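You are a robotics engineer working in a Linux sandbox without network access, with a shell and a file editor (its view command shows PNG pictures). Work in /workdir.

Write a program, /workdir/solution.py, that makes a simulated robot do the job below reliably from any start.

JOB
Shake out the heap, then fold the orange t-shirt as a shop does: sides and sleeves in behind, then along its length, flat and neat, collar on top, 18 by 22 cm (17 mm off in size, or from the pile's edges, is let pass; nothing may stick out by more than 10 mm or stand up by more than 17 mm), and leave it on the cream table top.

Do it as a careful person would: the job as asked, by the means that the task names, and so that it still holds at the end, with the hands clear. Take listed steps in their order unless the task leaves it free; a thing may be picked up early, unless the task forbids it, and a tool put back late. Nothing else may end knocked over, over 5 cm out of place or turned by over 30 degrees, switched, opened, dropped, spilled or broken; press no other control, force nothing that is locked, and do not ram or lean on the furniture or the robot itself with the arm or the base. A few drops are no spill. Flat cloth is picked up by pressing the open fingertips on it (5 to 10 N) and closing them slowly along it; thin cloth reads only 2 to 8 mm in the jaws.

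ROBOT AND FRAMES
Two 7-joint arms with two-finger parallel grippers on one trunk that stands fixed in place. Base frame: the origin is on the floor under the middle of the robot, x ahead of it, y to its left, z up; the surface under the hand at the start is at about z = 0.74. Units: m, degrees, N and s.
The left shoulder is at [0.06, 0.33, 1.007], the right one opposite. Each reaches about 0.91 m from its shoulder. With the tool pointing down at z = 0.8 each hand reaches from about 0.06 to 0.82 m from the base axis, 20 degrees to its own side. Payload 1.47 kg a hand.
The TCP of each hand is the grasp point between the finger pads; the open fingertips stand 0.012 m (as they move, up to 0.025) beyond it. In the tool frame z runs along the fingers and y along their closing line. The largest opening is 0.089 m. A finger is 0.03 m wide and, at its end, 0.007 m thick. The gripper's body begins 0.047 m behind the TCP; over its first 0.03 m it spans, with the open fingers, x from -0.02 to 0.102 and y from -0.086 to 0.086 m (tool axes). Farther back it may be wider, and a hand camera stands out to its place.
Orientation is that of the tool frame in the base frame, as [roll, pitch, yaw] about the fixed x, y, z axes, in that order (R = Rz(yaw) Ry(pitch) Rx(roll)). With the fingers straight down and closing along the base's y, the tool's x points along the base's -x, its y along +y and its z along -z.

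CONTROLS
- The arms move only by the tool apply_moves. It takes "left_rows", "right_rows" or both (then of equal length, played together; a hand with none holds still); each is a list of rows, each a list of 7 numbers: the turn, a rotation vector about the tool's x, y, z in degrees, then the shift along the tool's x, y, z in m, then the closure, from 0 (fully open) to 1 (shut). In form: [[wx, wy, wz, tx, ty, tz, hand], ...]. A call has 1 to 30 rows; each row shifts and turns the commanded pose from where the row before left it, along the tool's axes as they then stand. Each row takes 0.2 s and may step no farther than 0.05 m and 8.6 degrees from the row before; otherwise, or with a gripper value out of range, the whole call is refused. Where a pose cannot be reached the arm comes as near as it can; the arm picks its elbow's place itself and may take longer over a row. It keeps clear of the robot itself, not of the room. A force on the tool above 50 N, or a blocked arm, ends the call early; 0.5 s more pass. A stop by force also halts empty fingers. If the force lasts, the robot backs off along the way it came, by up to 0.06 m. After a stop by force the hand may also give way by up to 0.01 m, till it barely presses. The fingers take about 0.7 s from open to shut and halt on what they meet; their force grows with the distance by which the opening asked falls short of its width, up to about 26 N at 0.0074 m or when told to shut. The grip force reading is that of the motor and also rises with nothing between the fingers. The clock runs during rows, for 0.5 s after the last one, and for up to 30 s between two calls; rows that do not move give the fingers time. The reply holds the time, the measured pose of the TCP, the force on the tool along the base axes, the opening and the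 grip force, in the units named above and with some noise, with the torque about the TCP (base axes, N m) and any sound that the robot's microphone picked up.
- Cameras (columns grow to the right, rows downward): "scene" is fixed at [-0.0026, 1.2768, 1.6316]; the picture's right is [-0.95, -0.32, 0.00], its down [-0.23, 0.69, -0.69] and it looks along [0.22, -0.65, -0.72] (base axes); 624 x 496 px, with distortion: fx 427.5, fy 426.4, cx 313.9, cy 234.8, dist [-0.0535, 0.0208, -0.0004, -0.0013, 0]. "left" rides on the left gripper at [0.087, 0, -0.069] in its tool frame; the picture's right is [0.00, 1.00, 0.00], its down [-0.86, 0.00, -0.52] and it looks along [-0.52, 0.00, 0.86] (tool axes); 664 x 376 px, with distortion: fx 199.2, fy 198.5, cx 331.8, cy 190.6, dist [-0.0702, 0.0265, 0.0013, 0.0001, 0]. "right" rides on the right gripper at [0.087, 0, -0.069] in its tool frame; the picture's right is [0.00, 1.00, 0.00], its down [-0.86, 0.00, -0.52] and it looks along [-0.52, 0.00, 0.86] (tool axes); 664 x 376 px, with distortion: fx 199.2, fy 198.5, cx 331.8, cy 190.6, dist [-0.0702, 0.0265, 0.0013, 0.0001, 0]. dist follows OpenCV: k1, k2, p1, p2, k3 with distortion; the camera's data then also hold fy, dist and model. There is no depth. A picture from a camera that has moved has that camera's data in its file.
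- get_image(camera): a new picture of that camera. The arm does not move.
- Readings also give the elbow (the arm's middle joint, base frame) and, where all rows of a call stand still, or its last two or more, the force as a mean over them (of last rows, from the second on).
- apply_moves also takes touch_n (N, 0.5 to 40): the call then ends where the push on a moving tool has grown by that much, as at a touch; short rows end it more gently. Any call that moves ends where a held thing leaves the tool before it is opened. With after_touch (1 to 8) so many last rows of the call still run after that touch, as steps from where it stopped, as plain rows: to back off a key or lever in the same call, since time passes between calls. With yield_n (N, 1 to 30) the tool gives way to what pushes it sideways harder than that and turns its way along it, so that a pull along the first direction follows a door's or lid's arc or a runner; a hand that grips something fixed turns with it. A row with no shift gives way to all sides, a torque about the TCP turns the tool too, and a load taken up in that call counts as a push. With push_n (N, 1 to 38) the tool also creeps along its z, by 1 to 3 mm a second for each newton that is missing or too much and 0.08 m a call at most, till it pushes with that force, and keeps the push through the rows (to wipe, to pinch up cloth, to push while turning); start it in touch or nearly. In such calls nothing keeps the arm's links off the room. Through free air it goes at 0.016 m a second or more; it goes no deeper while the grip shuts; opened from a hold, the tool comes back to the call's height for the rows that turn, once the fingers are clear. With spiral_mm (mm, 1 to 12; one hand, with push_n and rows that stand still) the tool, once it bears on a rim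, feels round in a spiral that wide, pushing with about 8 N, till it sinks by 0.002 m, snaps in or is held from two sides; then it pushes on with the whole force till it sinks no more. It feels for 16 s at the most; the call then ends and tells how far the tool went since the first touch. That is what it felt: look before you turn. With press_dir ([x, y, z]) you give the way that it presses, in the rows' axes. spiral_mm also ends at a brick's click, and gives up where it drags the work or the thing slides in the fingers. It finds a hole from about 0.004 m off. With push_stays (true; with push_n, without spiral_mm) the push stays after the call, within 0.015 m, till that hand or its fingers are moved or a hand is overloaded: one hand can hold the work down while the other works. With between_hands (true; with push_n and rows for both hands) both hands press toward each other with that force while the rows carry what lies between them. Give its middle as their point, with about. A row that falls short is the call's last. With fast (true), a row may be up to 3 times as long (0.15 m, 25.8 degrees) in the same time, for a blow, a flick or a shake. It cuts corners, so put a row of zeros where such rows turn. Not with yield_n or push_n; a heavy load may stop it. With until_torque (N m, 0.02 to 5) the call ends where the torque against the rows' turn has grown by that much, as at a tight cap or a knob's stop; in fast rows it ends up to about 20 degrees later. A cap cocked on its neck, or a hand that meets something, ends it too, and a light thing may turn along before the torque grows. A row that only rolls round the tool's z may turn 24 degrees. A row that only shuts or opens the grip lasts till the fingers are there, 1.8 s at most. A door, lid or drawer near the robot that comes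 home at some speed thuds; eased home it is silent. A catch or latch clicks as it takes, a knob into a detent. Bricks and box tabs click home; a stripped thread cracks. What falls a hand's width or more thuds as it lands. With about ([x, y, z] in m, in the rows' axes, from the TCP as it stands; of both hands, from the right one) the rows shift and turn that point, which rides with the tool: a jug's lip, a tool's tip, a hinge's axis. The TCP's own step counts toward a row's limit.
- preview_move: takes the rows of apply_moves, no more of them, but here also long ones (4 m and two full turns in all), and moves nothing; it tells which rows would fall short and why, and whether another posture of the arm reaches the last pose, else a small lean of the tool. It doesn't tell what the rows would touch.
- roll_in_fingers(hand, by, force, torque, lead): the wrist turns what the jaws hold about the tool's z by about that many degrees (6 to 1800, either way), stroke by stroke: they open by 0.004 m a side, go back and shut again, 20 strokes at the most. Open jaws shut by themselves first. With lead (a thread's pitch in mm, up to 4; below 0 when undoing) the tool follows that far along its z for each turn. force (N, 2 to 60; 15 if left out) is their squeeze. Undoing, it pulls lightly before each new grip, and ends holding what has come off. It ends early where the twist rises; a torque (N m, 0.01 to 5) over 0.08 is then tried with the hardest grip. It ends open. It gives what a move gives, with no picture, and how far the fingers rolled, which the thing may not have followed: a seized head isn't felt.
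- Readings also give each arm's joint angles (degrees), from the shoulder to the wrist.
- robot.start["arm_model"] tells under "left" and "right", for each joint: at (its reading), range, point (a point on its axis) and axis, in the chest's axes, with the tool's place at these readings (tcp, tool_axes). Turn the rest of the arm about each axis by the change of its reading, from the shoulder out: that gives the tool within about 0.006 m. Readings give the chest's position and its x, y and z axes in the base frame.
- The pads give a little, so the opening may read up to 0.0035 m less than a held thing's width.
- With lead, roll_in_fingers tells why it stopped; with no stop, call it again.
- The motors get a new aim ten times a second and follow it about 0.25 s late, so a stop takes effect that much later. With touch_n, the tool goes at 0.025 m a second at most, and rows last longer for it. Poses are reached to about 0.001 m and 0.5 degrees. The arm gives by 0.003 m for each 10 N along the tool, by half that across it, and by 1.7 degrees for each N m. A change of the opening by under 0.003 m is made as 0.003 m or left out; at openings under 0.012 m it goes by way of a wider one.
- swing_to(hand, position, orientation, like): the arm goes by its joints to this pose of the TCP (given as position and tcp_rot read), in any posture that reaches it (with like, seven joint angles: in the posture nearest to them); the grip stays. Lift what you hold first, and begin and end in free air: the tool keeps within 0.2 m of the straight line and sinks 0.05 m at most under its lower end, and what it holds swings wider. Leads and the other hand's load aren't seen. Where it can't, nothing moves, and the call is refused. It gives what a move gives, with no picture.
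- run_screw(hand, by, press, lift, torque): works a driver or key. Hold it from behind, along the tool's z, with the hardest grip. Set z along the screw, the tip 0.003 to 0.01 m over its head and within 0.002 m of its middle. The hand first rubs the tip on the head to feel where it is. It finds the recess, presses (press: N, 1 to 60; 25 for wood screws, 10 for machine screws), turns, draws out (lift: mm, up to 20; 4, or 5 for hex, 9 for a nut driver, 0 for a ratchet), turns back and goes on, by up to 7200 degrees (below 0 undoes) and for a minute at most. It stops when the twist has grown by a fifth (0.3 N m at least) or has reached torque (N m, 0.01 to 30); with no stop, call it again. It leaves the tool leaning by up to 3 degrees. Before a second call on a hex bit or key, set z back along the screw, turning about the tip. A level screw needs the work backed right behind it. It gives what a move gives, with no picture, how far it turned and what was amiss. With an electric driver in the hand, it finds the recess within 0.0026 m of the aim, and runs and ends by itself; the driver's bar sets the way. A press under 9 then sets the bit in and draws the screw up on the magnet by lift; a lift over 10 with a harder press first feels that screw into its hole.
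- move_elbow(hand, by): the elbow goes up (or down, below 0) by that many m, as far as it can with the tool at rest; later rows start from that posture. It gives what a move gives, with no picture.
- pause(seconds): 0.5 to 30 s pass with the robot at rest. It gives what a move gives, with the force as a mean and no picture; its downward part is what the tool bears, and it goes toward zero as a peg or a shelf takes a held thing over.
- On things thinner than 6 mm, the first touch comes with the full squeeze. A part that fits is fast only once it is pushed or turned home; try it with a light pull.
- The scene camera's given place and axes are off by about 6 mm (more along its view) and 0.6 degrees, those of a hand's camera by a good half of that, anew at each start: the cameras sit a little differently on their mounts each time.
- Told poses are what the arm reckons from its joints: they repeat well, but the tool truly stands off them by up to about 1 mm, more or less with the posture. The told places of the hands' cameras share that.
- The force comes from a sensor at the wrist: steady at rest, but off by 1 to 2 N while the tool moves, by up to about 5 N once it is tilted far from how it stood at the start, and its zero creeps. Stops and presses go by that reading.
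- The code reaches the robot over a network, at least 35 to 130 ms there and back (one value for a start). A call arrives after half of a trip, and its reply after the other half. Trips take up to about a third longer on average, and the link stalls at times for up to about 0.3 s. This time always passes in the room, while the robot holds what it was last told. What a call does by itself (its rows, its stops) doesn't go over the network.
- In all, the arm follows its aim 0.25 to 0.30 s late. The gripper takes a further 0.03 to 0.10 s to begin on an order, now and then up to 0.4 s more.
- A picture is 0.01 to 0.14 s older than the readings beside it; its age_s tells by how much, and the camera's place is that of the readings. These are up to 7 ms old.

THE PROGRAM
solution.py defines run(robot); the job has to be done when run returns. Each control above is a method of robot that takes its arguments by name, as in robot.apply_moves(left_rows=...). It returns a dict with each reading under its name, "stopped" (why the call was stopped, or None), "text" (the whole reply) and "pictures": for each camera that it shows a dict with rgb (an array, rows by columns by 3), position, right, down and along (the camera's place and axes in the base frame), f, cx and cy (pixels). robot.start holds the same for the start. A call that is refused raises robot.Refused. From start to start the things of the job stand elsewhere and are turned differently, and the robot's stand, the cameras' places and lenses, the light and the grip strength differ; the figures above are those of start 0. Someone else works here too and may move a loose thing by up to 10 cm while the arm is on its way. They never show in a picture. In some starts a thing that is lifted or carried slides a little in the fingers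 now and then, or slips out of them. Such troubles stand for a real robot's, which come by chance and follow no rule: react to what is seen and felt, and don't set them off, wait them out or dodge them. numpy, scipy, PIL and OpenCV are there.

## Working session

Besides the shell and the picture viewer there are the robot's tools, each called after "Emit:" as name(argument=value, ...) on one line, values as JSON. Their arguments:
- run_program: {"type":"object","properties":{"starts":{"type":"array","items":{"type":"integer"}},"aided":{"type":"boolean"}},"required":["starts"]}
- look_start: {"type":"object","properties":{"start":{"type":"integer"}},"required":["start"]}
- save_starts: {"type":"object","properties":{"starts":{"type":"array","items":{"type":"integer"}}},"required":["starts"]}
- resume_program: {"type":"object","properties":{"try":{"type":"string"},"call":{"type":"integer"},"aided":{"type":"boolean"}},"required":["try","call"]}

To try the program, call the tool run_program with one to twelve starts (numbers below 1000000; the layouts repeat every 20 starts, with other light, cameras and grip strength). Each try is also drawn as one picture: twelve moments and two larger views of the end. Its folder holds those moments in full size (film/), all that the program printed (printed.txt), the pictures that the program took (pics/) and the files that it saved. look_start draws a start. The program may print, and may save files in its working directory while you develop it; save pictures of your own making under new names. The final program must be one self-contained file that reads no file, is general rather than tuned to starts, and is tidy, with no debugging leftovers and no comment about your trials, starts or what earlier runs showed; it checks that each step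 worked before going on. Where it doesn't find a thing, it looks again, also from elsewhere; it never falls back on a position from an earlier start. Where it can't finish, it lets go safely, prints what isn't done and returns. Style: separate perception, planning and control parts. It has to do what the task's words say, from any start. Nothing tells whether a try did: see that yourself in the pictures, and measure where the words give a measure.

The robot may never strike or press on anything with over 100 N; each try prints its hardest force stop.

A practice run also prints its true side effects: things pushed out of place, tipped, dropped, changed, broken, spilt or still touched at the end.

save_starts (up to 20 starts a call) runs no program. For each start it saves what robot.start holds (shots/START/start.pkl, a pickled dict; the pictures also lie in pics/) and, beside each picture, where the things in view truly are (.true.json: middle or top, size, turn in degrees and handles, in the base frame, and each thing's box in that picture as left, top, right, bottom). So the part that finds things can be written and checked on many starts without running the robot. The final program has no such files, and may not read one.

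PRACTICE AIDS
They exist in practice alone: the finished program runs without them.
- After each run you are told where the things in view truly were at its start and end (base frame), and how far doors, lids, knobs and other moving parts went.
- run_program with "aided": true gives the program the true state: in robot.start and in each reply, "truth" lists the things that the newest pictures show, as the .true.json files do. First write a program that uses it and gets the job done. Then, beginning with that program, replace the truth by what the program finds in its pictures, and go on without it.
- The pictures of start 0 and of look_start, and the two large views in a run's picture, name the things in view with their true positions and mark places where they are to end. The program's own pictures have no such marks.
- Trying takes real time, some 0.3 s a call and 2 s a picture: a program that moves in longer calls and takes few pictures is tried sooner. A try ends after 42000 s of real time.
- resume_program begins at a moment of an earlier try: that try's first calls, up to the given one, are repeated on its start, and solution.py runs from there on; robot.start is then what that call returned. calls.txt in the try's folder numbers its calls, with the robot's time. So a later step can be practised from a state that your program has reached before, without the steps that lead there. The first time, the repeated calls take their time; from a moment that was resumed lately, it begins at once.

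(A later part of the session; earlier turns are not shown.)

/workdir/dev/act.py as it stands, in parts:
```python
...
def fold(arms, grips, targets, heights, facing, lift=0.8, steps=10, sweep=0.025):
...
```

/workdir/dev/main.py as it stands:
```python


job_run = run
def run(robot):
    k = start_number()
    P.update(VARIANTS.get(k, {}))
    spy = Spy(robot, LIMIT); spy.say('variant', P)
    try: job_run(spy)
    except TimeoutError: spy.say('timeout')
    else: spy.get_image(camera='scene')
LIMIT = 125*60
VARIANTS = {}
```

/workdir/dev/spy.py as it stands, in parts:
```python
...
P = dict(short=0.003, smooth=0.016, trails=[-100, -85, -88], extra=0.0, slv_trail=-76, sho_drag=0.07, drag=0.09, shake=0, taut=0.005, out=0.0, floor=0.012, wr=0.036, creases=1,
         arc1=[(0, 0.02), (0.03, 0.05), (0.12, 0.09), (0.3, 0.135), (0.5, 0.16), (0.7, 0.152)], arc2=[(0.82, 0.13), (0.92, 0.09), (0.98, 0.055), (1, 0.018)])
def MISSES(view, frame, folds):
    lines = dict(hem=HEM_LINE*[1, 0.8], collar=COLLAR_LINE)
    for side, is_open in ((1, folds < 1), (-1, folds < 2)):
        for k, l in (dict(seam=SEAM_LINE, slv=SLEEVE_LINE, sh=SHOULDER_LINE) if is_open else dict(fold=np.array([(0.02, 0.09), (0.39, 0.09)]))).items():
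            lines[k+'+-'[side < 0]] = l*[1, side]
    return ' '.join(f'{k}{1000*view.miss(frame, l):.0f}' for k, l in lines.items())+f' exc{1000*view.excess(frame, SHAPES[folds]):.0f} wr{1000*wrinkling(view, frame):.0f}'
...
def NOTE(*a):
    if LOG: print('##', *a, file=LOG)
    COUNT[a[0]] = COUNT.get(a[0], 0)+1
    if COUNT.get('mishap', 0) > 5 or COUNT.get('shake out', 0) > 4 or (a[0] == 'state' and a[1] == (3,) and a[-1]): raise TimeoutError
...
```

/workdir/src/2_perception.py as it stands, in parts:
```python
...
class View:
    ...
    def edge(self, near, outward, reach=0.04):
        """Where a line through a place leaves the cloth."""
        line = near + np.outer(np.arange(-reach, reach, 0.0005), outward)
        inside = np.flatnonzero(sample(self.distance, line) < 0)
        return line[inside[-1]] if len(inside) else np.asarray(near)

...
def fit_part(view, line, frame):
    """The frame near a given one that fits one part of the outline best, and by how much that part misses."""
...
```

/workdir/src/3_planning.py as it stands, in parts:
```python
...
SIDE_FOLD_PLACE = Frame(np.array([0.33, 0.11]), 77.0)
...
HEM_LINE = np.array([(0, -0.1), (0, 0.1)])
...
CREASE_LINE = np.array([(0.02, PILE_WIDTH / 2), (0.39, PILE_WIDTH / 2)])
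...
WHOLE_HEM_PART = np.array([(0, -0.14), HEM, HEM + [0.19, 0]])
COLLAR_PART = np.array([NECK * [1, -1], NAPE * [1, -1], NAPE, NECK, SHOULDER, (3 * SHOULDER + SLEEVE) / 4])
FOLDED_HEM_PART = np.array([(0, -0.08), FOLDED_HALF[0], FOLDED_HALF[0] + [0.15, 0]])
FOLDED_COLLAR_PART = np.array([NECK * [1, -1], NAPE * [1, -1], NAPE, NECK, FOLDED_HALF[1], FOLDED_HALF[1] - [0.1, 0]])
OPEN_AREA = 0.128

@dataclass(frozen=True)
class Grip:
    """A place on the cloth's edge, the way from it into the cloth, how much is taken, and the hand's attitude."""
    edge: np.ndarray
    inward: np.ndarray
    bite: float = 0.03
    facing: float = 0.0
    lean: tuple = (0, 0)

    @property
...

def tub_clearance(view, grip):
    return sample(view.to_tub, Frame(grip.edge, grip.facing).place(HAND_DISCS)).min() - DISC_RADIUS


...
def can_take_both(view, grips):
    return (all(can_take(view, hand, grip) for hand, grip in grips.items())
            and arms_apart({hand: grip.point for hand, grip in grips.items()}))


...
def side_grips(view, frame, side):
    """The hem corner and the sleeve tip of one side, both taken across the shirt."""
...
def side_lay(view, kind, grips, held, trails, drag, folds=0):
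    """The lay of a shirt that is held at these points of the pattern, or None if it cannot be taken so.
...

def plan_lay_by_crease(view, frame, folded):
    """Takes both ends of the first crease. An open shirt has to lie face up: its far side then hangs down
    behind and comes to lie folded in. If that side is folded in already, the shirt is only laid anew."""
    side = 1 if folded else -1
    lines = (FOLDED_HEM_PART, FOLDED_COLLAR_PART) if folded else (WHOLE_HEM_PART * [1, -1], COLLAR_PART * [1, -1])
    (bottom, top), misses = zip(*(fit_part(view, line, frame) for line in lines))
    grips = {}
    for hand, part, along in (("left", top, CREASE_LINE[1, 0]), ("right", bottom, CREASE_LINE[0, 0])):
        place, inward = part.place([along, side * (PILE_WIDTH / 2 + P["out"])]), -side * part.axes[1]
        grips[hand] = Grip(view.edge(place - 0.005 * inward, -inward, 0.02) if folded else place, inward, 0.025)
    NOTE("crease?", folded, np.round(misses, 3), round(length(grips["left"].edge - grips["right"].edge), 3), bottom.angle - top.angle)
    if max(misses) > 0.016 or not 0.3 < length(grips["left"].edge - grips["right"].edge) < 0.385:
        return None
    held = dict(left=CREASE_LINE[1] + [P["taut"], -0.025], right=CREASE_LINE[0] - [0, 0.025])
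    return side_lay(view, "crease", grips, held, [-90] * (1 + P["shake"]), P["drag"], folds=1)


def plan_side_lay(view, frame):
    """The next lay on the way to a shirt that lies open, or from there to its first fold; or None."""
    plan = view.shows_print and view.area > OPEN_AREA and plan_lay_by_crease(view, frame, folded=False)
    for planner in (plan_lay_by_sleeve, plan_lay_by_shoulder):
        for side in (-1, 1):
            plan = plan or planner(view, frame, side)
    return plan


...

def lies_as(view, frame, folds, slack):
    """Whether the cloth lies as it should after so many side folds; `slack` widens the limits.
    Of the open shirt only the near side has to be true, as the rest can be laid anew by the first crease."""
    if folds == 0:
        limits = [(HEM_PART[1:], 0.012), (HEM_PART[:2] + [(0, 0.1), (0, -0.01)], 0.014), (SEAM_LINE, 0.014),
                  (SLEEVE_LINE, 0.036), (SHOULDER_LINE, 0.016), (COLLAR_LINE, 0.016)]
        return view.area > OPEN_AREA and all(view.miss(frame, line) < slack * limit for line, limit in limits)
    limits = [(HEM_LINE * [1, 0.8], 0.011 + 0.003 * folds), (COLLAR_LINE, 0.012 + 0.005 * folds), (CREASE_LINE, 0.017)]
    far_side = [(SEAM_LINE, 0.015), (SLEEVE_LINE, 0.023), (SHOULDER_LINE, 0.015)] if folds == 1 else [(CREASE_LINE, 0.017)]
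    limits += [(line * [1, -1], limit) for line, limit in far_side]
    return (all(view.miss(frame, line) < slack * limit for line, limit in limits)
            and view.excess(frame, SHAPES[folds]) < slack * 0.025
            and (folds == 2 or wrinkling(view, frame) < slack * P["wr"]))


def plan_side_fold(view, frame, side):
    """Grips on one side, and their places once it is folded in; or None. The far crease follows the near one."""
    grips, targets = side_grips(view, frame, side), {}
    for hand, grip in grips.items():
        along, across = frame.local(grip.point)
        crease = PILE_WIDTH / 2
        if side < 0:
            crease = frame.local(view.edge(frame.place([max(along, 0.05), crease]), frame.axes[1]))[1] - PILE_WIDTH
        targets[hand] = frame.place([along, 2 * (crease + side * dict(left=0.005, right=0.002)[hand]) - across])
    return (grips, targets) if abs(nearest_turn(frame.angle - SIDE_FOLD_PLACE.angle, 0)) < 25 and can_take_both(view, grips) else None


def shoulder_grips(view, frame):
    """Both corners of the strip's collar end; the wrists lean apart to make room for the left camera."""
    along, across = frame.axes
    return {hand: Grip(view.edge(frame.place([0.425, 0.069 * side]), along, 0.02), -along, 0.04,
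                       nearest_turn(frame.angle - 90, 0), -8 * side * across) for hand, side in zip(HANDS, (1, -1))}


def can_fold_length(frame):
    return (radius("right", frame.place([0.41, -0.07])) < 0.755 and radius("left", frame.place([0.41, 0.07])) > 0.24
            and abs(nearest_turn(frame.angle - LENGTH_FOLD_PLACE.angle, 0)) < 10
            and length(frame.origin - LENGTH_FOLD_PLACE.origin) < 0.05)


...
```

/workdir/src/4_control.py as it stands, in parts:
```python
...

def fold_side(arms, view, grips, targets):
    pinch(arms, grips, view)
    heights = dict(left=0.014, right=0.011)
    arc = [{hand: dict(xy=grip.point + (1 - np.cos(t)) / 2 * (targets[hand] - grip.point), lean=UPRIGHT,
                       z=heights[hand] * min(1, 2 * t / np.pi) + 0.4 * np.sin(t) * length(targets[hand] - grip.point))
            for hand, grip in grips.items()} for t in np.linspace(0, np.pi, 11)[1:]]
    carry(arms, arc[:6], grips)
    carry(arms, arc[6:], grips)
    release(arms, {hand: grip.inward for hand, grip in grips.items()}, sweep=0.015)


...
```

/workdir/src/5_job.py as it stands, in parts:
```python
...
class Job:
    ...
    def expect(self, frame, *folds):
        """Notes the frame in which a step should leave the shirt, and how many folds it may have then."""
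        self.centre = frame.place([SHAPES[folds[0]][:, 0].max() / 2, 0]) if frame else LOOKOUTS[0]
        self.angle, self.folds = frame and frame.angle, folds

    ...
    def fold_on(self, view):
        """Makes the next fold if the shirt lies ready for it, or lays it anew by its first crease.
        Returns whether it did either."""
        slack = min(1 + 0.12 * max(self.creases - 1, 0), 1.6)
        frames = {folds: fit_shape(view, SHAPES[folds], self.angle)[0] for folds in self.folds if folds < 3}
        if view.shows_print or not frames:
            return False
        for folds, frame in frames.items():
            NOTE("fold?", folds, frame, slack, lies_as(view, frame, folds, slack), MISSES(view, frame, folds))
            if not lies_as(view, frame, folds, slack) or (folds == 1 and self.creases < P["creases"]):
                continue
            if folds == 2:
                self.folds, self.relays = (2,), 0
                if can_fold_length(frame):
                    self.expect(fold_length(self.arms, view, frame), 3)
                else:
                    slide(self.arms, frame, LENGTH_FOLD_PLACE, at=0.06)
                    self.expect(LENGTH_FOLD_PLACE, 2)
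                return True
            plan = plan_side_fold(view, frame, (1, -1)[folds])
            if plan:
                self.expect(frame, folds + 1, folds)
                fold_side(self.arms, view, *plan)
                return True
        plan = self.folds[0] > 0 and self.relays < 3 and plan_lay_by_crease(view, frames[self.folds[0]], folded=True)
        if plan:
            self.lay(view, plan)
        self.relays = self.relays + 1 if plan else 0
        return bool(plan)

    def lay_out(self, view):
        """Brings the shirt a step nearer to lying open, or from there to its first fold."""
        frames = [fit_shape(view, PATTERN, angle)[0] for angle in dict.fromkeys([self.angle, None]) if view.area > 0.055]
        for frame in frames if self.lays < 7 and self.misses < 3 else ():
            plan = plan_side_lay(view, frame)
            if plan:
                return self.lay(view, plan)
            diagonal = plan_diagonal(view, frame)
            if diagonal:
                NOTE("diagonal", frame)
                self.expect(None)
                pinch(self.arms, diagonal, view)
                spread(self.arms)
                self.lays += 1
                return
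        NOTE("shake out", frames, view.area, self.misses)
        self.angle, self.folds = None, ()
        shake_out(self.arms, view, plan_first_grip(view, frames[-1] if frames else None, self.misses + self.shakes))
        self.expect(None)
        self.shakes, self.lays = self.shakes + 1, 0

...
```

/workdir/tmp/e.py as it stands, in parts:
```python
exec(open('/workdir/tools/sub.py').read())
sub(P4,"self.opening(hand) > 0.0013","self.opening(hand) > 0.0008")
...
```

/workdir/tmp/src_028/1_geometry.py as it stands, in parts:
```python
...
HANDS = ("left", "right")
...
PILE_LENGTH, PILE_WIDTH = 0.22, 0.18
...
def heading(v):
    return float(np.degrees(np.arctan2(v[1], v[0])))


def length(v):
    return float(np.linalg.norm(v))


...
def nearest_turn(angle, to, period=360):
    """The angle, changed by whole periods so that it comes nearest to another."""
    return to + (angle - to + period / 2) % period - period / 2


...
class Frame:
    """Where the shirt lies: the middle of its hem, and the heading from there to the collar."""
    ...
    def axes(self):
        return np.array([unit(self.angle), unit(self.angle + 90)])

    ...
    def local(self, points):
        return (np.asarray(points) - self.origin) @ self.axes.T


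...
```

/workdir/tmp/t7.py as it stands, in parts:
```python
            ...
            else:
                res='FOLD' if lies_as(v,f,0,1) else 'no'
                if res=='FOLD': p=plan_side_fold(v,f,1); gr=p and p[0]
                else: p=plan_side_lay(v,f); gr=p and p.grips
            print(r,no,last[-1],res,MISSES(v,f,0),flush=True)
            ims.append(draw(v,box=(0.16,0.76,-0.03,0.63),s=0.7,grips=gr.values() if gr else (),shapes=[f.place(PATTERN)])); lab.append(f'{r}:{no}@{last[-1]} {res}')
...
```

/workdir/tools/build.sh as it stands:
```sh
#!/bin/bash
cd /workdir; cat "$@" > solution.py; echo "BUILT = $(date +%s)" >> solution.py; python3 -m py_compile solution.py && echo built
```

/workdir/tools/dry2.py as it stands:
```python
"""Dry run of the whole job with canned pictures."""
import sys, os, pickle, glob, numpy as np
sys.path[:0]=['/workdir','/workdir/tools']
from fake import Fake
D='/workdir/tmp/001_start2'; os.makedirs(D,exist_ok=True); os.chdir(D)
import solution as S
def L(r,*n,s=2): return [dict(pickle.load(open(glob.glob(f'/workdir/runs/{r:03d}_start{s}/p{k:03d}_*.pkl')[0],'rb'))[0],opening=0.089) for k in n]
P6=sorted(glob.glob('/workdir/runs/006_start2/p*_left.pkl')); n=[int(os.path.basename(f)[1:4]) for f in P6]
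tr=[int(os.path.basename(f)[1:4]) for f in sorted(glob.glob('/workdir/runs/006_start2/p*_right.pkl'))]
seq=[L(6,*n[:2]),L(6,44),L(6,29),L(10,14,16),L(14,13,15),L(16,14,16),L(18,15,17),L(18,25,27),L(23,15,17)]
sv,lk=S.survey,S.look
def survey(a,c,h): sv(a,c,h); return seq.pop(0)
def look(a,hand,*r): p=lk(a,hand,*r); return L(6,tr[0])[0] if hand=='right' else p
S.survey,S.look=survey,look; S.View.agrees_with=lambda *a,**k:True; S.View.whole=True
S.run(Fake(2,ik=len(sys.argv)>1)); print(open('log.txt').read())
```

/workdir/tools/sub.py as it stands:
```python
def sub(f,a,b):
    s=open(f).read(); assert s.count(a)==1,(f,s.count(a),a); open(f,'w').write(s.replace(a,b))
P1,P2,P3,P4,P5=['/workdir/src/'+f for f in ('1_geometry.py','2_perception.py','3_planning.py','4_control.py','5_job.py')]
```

View /workdir/tmp/a.png

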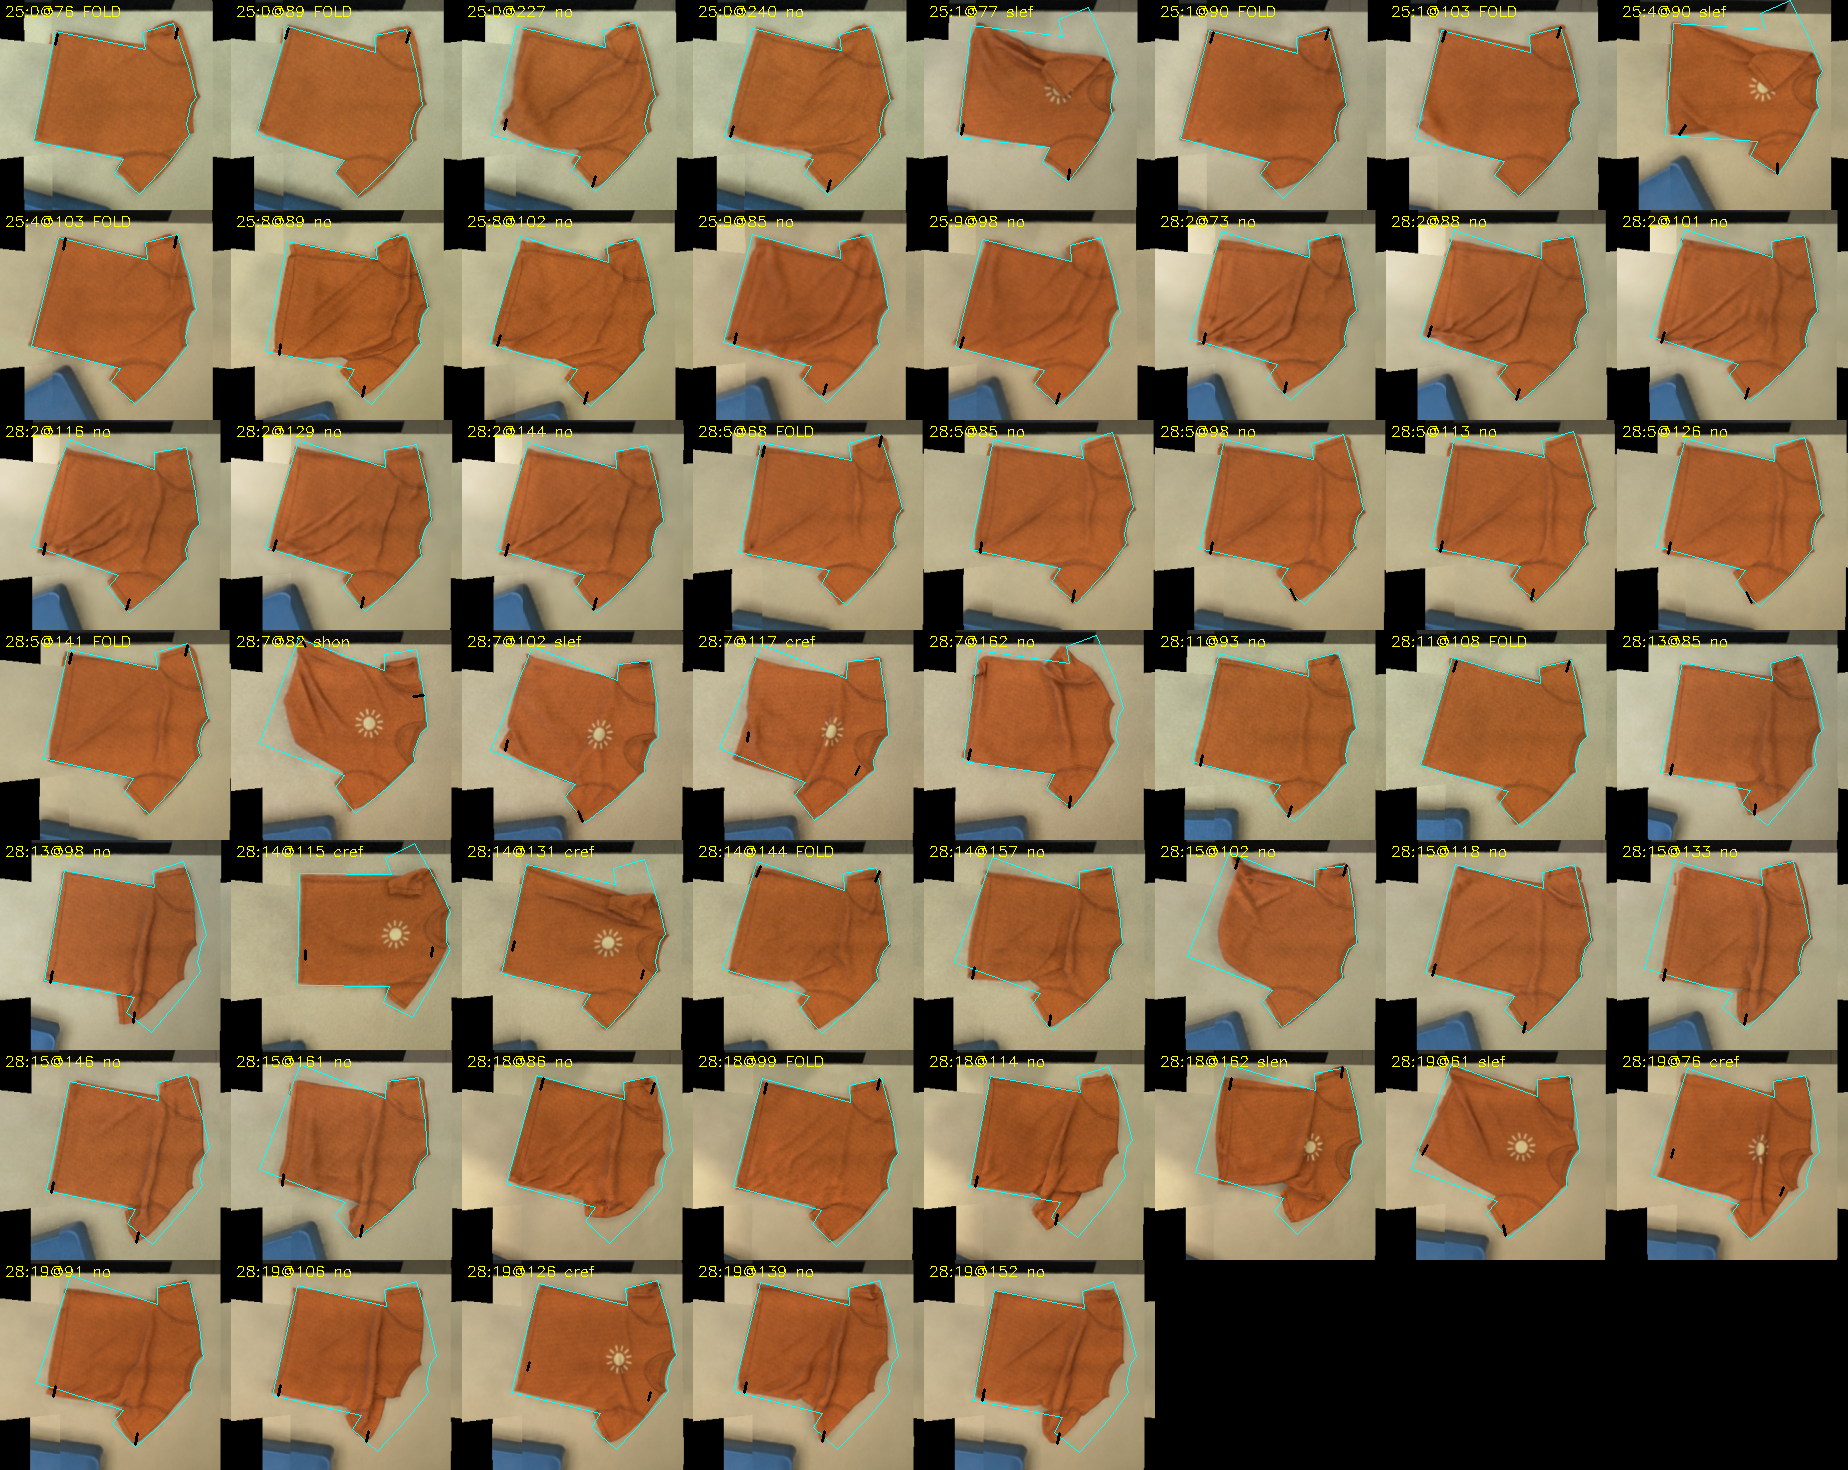

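```bash
cd /workdir; cat > tmp/e1.py <<'EOF'
exec(open('/workdir/tools/sub.py').read())
s=open(P3).read()
a=s.index('def plan_lay_by_crease'); b=s.index('def plan_side_lay')
s=s[:a]+'''def crease_grips(view, frame, side, folded):
    """Grips on both ends of a side's crease, found from the hem and the collar each; or None if these lie amiss."""
    lines = (FOLDED_COLLAR_PART, FOLDED_HEM_PART) if folded else (COLLAR_PART, WHOLE_HEM_PART)
    grips = {}
    for hand, line, end in zip(HANDS, lines, CREASE_LINE[::-1]):
        part, miss = fit_part(view, line * [1, side], frame)
        NOTE("crease?", hand, side, folded, round(miss, 3))
        if miss > 0.017:
            return None
        place, inward = part.place((end + [0, P["out"]]) * [1, side]), -side * part.axes[1]
        grips[hand] = Grip(view.edge(place - 0.005 * inward, -inward, 0.02) if folded else place, inward, 0.025)
    return grips if 0.3 < length(grips["left"].edge - grips["right"].edge) < 0.385 else None


def plan_lay_by_crease(view, frame, folded):
    """Takes both ends of the first crease. An open shirt has to lie face up: its far side then hangs down
    behind and comes to lie folded in. If that side is folded in already, the shirt is only laid anew."""
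    grips = crease_grips(view, frame, 1 if folded else -1, folded)
    held = dict(left=CREASE_LINE[1] + [P["taut"], -0.025], right=CREASE_LINE[0] - [0, 0.025])
    return grips and side_lay(view, "crease", grips, held, [-90] * (1 + P["shake"]), P["drag"], folds=1)


'''+s[b:]
a=s.index('def lies_as'); b=s.index('    limits = [(HEM_LINE * [1, 0.8]')
s=s[:a]+'''def lies_as(view, frame, folds, slack):
    """Whether the cloth lies neatly as it should after one or both side folds; `slack` widens the limits."""
'''+s[b:]
a=s.index('def plan_side_fold'); b=s.index('def shoulder_grips')
s=s[:a]+'''def plan_side_fold(view, frame, side):
    """How to fold one side in, or None if it cannot be taken. The far crease follows the near one."""
    grips, targets = side_grips(view, frame, side), {}
    for hand, grip in grips.items():
        along, across = frame.local(grip.point)
        crease = PILE_WIDTH / 2
        if side < 0:
            crease = frame.local(view.edge(frame.place([max(along, 0.05), crease]), frame.axes[1]))[1] - PILE_WIDTH
        targets[hand] = frame.place([along, 2 * (crease + side * dict(left=0.005, right=0.002)[hand]) - across])
    usable = (abs(nearest_turn(frame.angle - SIDE_FOLD_PLACE.angle, 0)) < 25 and can_take_both(view, grips)
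              and side * frame.local(grips["left"].edge)[1] > 0.2)
    return SideFold(grips, targets, frame) if usable else None


def plan_first_fold(view, frame):
    """The fold of the near side, for a shirt that lies open on its face; or None."""
    ends = view.area > OPEN_AREA and not view.shows_print and crease_grips(view, frame, 1, folded=False)
    if not ends:
        return None
    crease = Frame(ends["right"].edge, heading(ends["left"].edge - ends["right"].edge))
    return plan_side_fold(view, Frame(crease.place(-CREASE_LINE[0]), crease.angle), 1)


'''+s[b:]
s=s.replace('''def tub_clearance(view, grip):''','''@dataclass(frozen=True)
class SideFold:
    """The grips on one side of the shirt in a frame, and their places once that side is folded in."""
    grips: dict
    targets: dict
    frame: Frame


def tub_clearance(view, grip):''')
open(P3,'w').write(s)
sub(P5,'''for folds in self.folds if folds < 3}
''','''for folds in self.folds if folds in (1, 2)}
''')
sub(P5,'''            plan = plan_side_fold(view, frame, (1, -1)[folds])
            if plan:
                self.expect(frame, folds + 1, folds)
                fold_side(self.arms, view, *plan)
''','''            plan = plan_side_fold(view, frame, -1)
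            if plan:
                self.expect(frame, 2, 1)
                fold_side(self.arms, view, plan)
''')
sub(P5,'''        plan = self.folds[0] > 0 and self.relays < 3 and plan_lay_by_crease''','''        plan = self.relays < 3 and plan_lay_by_crease''')
sub(P5,'''            plan = plan_side_lay(view, frame)
''','''            fold = plan_first_fold(view, frame)
            if fold:
                NOTE("first", fold.frame)
                self.expect(fold.frame, 1)
                self.lays += 1
                return fold_side(self.arms, view, fold)
            plan = plan_side_lay(view, frame)
''')
sub(P4,'''def fold_side(arms, view, grips, targets):
    pinch''','''def fold_side(arms, view, plan):
    grips, targets = plan.grips, plan.targets
    pinch''')
EOF
python3 tmp/e1.py; tools/build.sh src/[1-5]_*.py dev/spy.py dev/main.py
python3 - <<'EOF'
s=open('/workdir/tmp/t7.py').read()
a=s.index("                res='FOLD' if"); b=s.index("            print(r,no")
s=s[:a]+"""                p=plan_first_fold(v,f); res='FOLD' if p else 'no'
                if p: gr=p.grips; f=p.frame
                else: p=plan_side_lay(v,f); gr=p and p.grips
"""+s[b:]
s=s.replace("print(r,no,last[-1],res,MISSES(v,f,0),flush=True)","pass")
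open('/workdir/tmp/t7.py','w').write(s)
EOF
time python3 tmp/t7.py 25 28
```

```text
built
real	0m53.936s
user	0m51.506s
sys	0m2.486s
```

View /workdir/tmp/a.png

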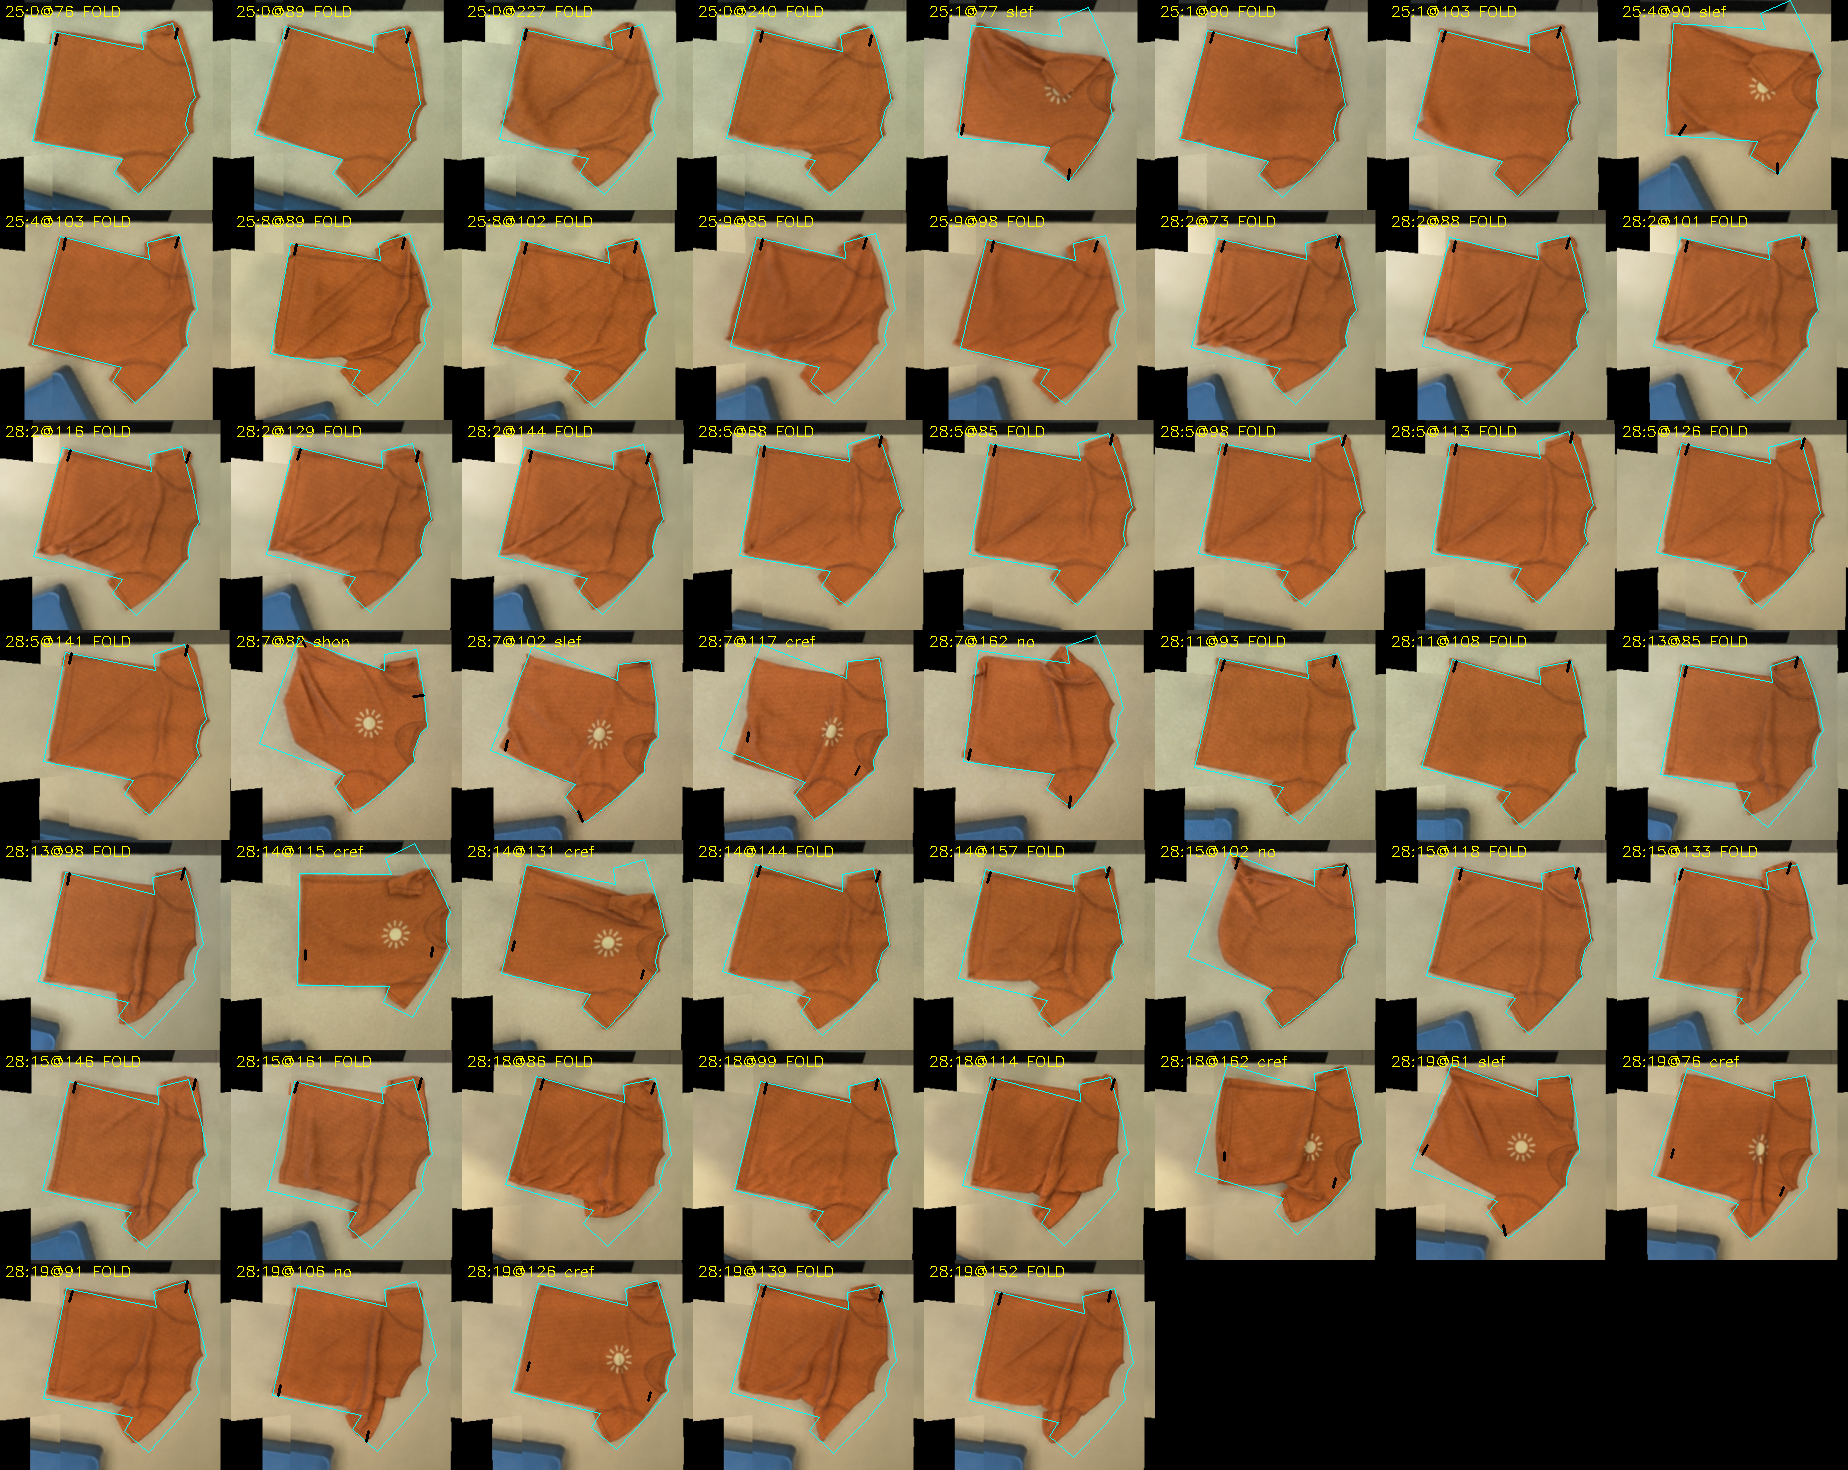

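```bash
cd /workdir; python3 - <<'EOF'
s=open('dev/main.py').read()
s=s.replace("VARIANTS = {}","""VARIANTS = {0: dict(drag=0.05), 6: dict(drag=0.05, shake=1), 12: dict(drag=0.05, taut=0.012), 17: dict(drag=0.05, shake=1),
            2: dict(shake=1), 9: dict(shake=1), 18: dict(shake=1, taut=0.012), 5: dict(taut=0.012)}""")
open('dev/main.py','w').write(s)
s=open('tools/dry2.py').read()
s=s.replace("seq=[L(6,*n[:2]),L(6,44),L(6,29),L(10,14,16),L(14,13,15),L(16,14,16),L(18,15,17),L(18,25,27),L(23,15,17)]",
"""def V(r,s,k):
    fs=[int(os.path.basename(f)[1:4]) for f in sorted(glob.glob(f'/workdir/runs/{r:03d}_start{s}/p*_left.pkl'))]
    return L(r,*[f for f in fs if f<=k][-2:],s=s)
seq=[L(6,*n[:2]),V(25,0,29),V(25,0,49),V(25,0,63),V(25,2,126),V(25,0,76),V(25,0,102),V(25,4,116),V(25,4,116),L(18,15,17),L(18,25,27),L(23,15,17)]""")
open('tools/dry2.py','w').write(s)
EOF
tools/build.sh src/[1-5]_*.py dev/spy.py dev/main.py; time python3 tools/dry2.py ik 2>&1 | tail -5; grep -v "^[0-9]* pic" tmp/001_start2/log.txt | cut -c1-210 | grep -n "##\|short\|refus" | head -80
```

```text
built
## pile 0.187 0.213 0.003 0.0
## state (3,) 0.0373 True None
177 apply 6r 1/1.8 t253.2 l[0.35,0.72,1.064] F0.0 w89.0 q[49,-29,-83,98,-29,86,29] e[0.06,0.33,1.3]  
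178 pic scene [[0.663, 0.384, 0.741], [0.591, 0.375, 0.741], [0.534, 0.477, 0.741], [0.639, 0.302, 0.741]] [0.5, 0.401, 0.745] 0.851 0.2

1:variant {'short': 0.003, 'smooth': 0.016, 'trails': [-100, -85, -88], 'extra': 0.0, 'slv_trail': -76, 'sho_drag': 0.07, 'drag': 0.09, 'shake': 1, 'taut': 0.005, 'out': 0.0, 'floor': 0.012, 'wr': 0.036, 'creases
6:## state () 0.0301 False the shirt is not folded
7:## shake out [] 0.030128 0
27:## state () 0.1106 False the shirt is not folded
28:## diagonal Frame(origin=array([0.54436477, 0.29664463]), angle=-177.72220965822763)
43:## state () 0.0917 False the shirt is not folded
44:## side lay shoulder Frame(origin=array([0.388, 0.12 ]), angle=np.float64(75.0)) 0.07
57:## state (0,) 0.1087 True the shirt is not folded
58:## side lay sleeve Frame(origin=array([0.388, 0.12 ]), angle=np.float64(75.0)) 0.035
68:## state (0,) 0.1414 True the shirt is not folded
69:## crease? left -1 False 0.004
70:## crease? right -1 False 0.004
71:## side lay crease Frame(origin=array([0.33, 0.11]), angle=np.float64(77.0)) 0.09
82:## state (1,) 0.1503 False the shirt is not folded
83:## fold? 1 Frame(origin=array([0.40461098, 0.09518373]), angle=78.21453359530295) 1.0 False hem3 collar10 fold+97 seam-2 slv-7 sh-4 exc157 wr34
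84:## crease? left 1 True 0.094
85:## crease? left 1 False 0.006
86:## crease? right 1 False 0.008
87:## first Frame(origin=array([0.40718388, 0.0918968 ]), angle=79.2997414820391)
97:## state (1,) 0.1115 False the shirt is not folded
98:## fold? 1 Frame(origin=array([0.38878416, 0.08642425]), angle=73.07798142132594) 1.0 True hem9 collar10 fold+4 seam-5 slv-8 sh-6 exc13 wr34
99:## crease? left 1 True 0.008
100:## crease? right 1 True 0.002
101:## side lay crease Frame(origin=array([0.33, 0.11]), angle=np.float64(77.0)) 0.09
112:## state (1,) 0.1109 False the shirt is not folded
113:## fold? 1 Frame(origin=array([0.38698677, 0.09991739]), angle=74.47691960320196) 1.12 False hem9 collar9 fold+7 seam-5 slv-7 sh-2 exc10 wr41
114:## crease? left 1 True 0.007
115:## crease? right 1 True 0.005
116:## side lay crease Frame(origin=array([0.33, 0.11]), angle=np.float64(77.0)) 0.09
127:## state (1,) 0.1109 False the shirt is not folded
128:## fold? 1 Frame(origin=array([0.38698677, 0.09991739]), angle=74.47691960320196) 1.24 True hem9 collar9 fold+7 seam-5 slv-7 sh-2 exc10 wr41
140:## state (2, 1) 0.0753 False the shirt is not folded
141:## fold? 2 Frame(origin=array([0.37223891, 0.07976357]), angle=72.3251105814759) 1.24 True hem4 collar10 fold+6 fold-3 exc10 wr78
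149:## state (2,) 0.0758 False the shirt is not folded
150:## fold? 2 Frame(origin=array([ 0.30838323, -0.09616351]), angle=74.0118087307537) 1.24 True hem8 collar9 fold+6 fold-3 exc10 wr85
151:## back 0.0
156:## hem Frame(origin=array([ 0.30838323, -0.09616351]), angle=74.0118087307537) Frame(origin=array([0.5154445 , 0.47190249]), angle=-33.26306636973248) [ 0.6031 -0.0426]
164:## pile 0.187 0.213 0.003 0.0
165:## state (3,) 0.0373 True None
real	1m28.972s
user	1m26.310s
sys	0m1.950s
```

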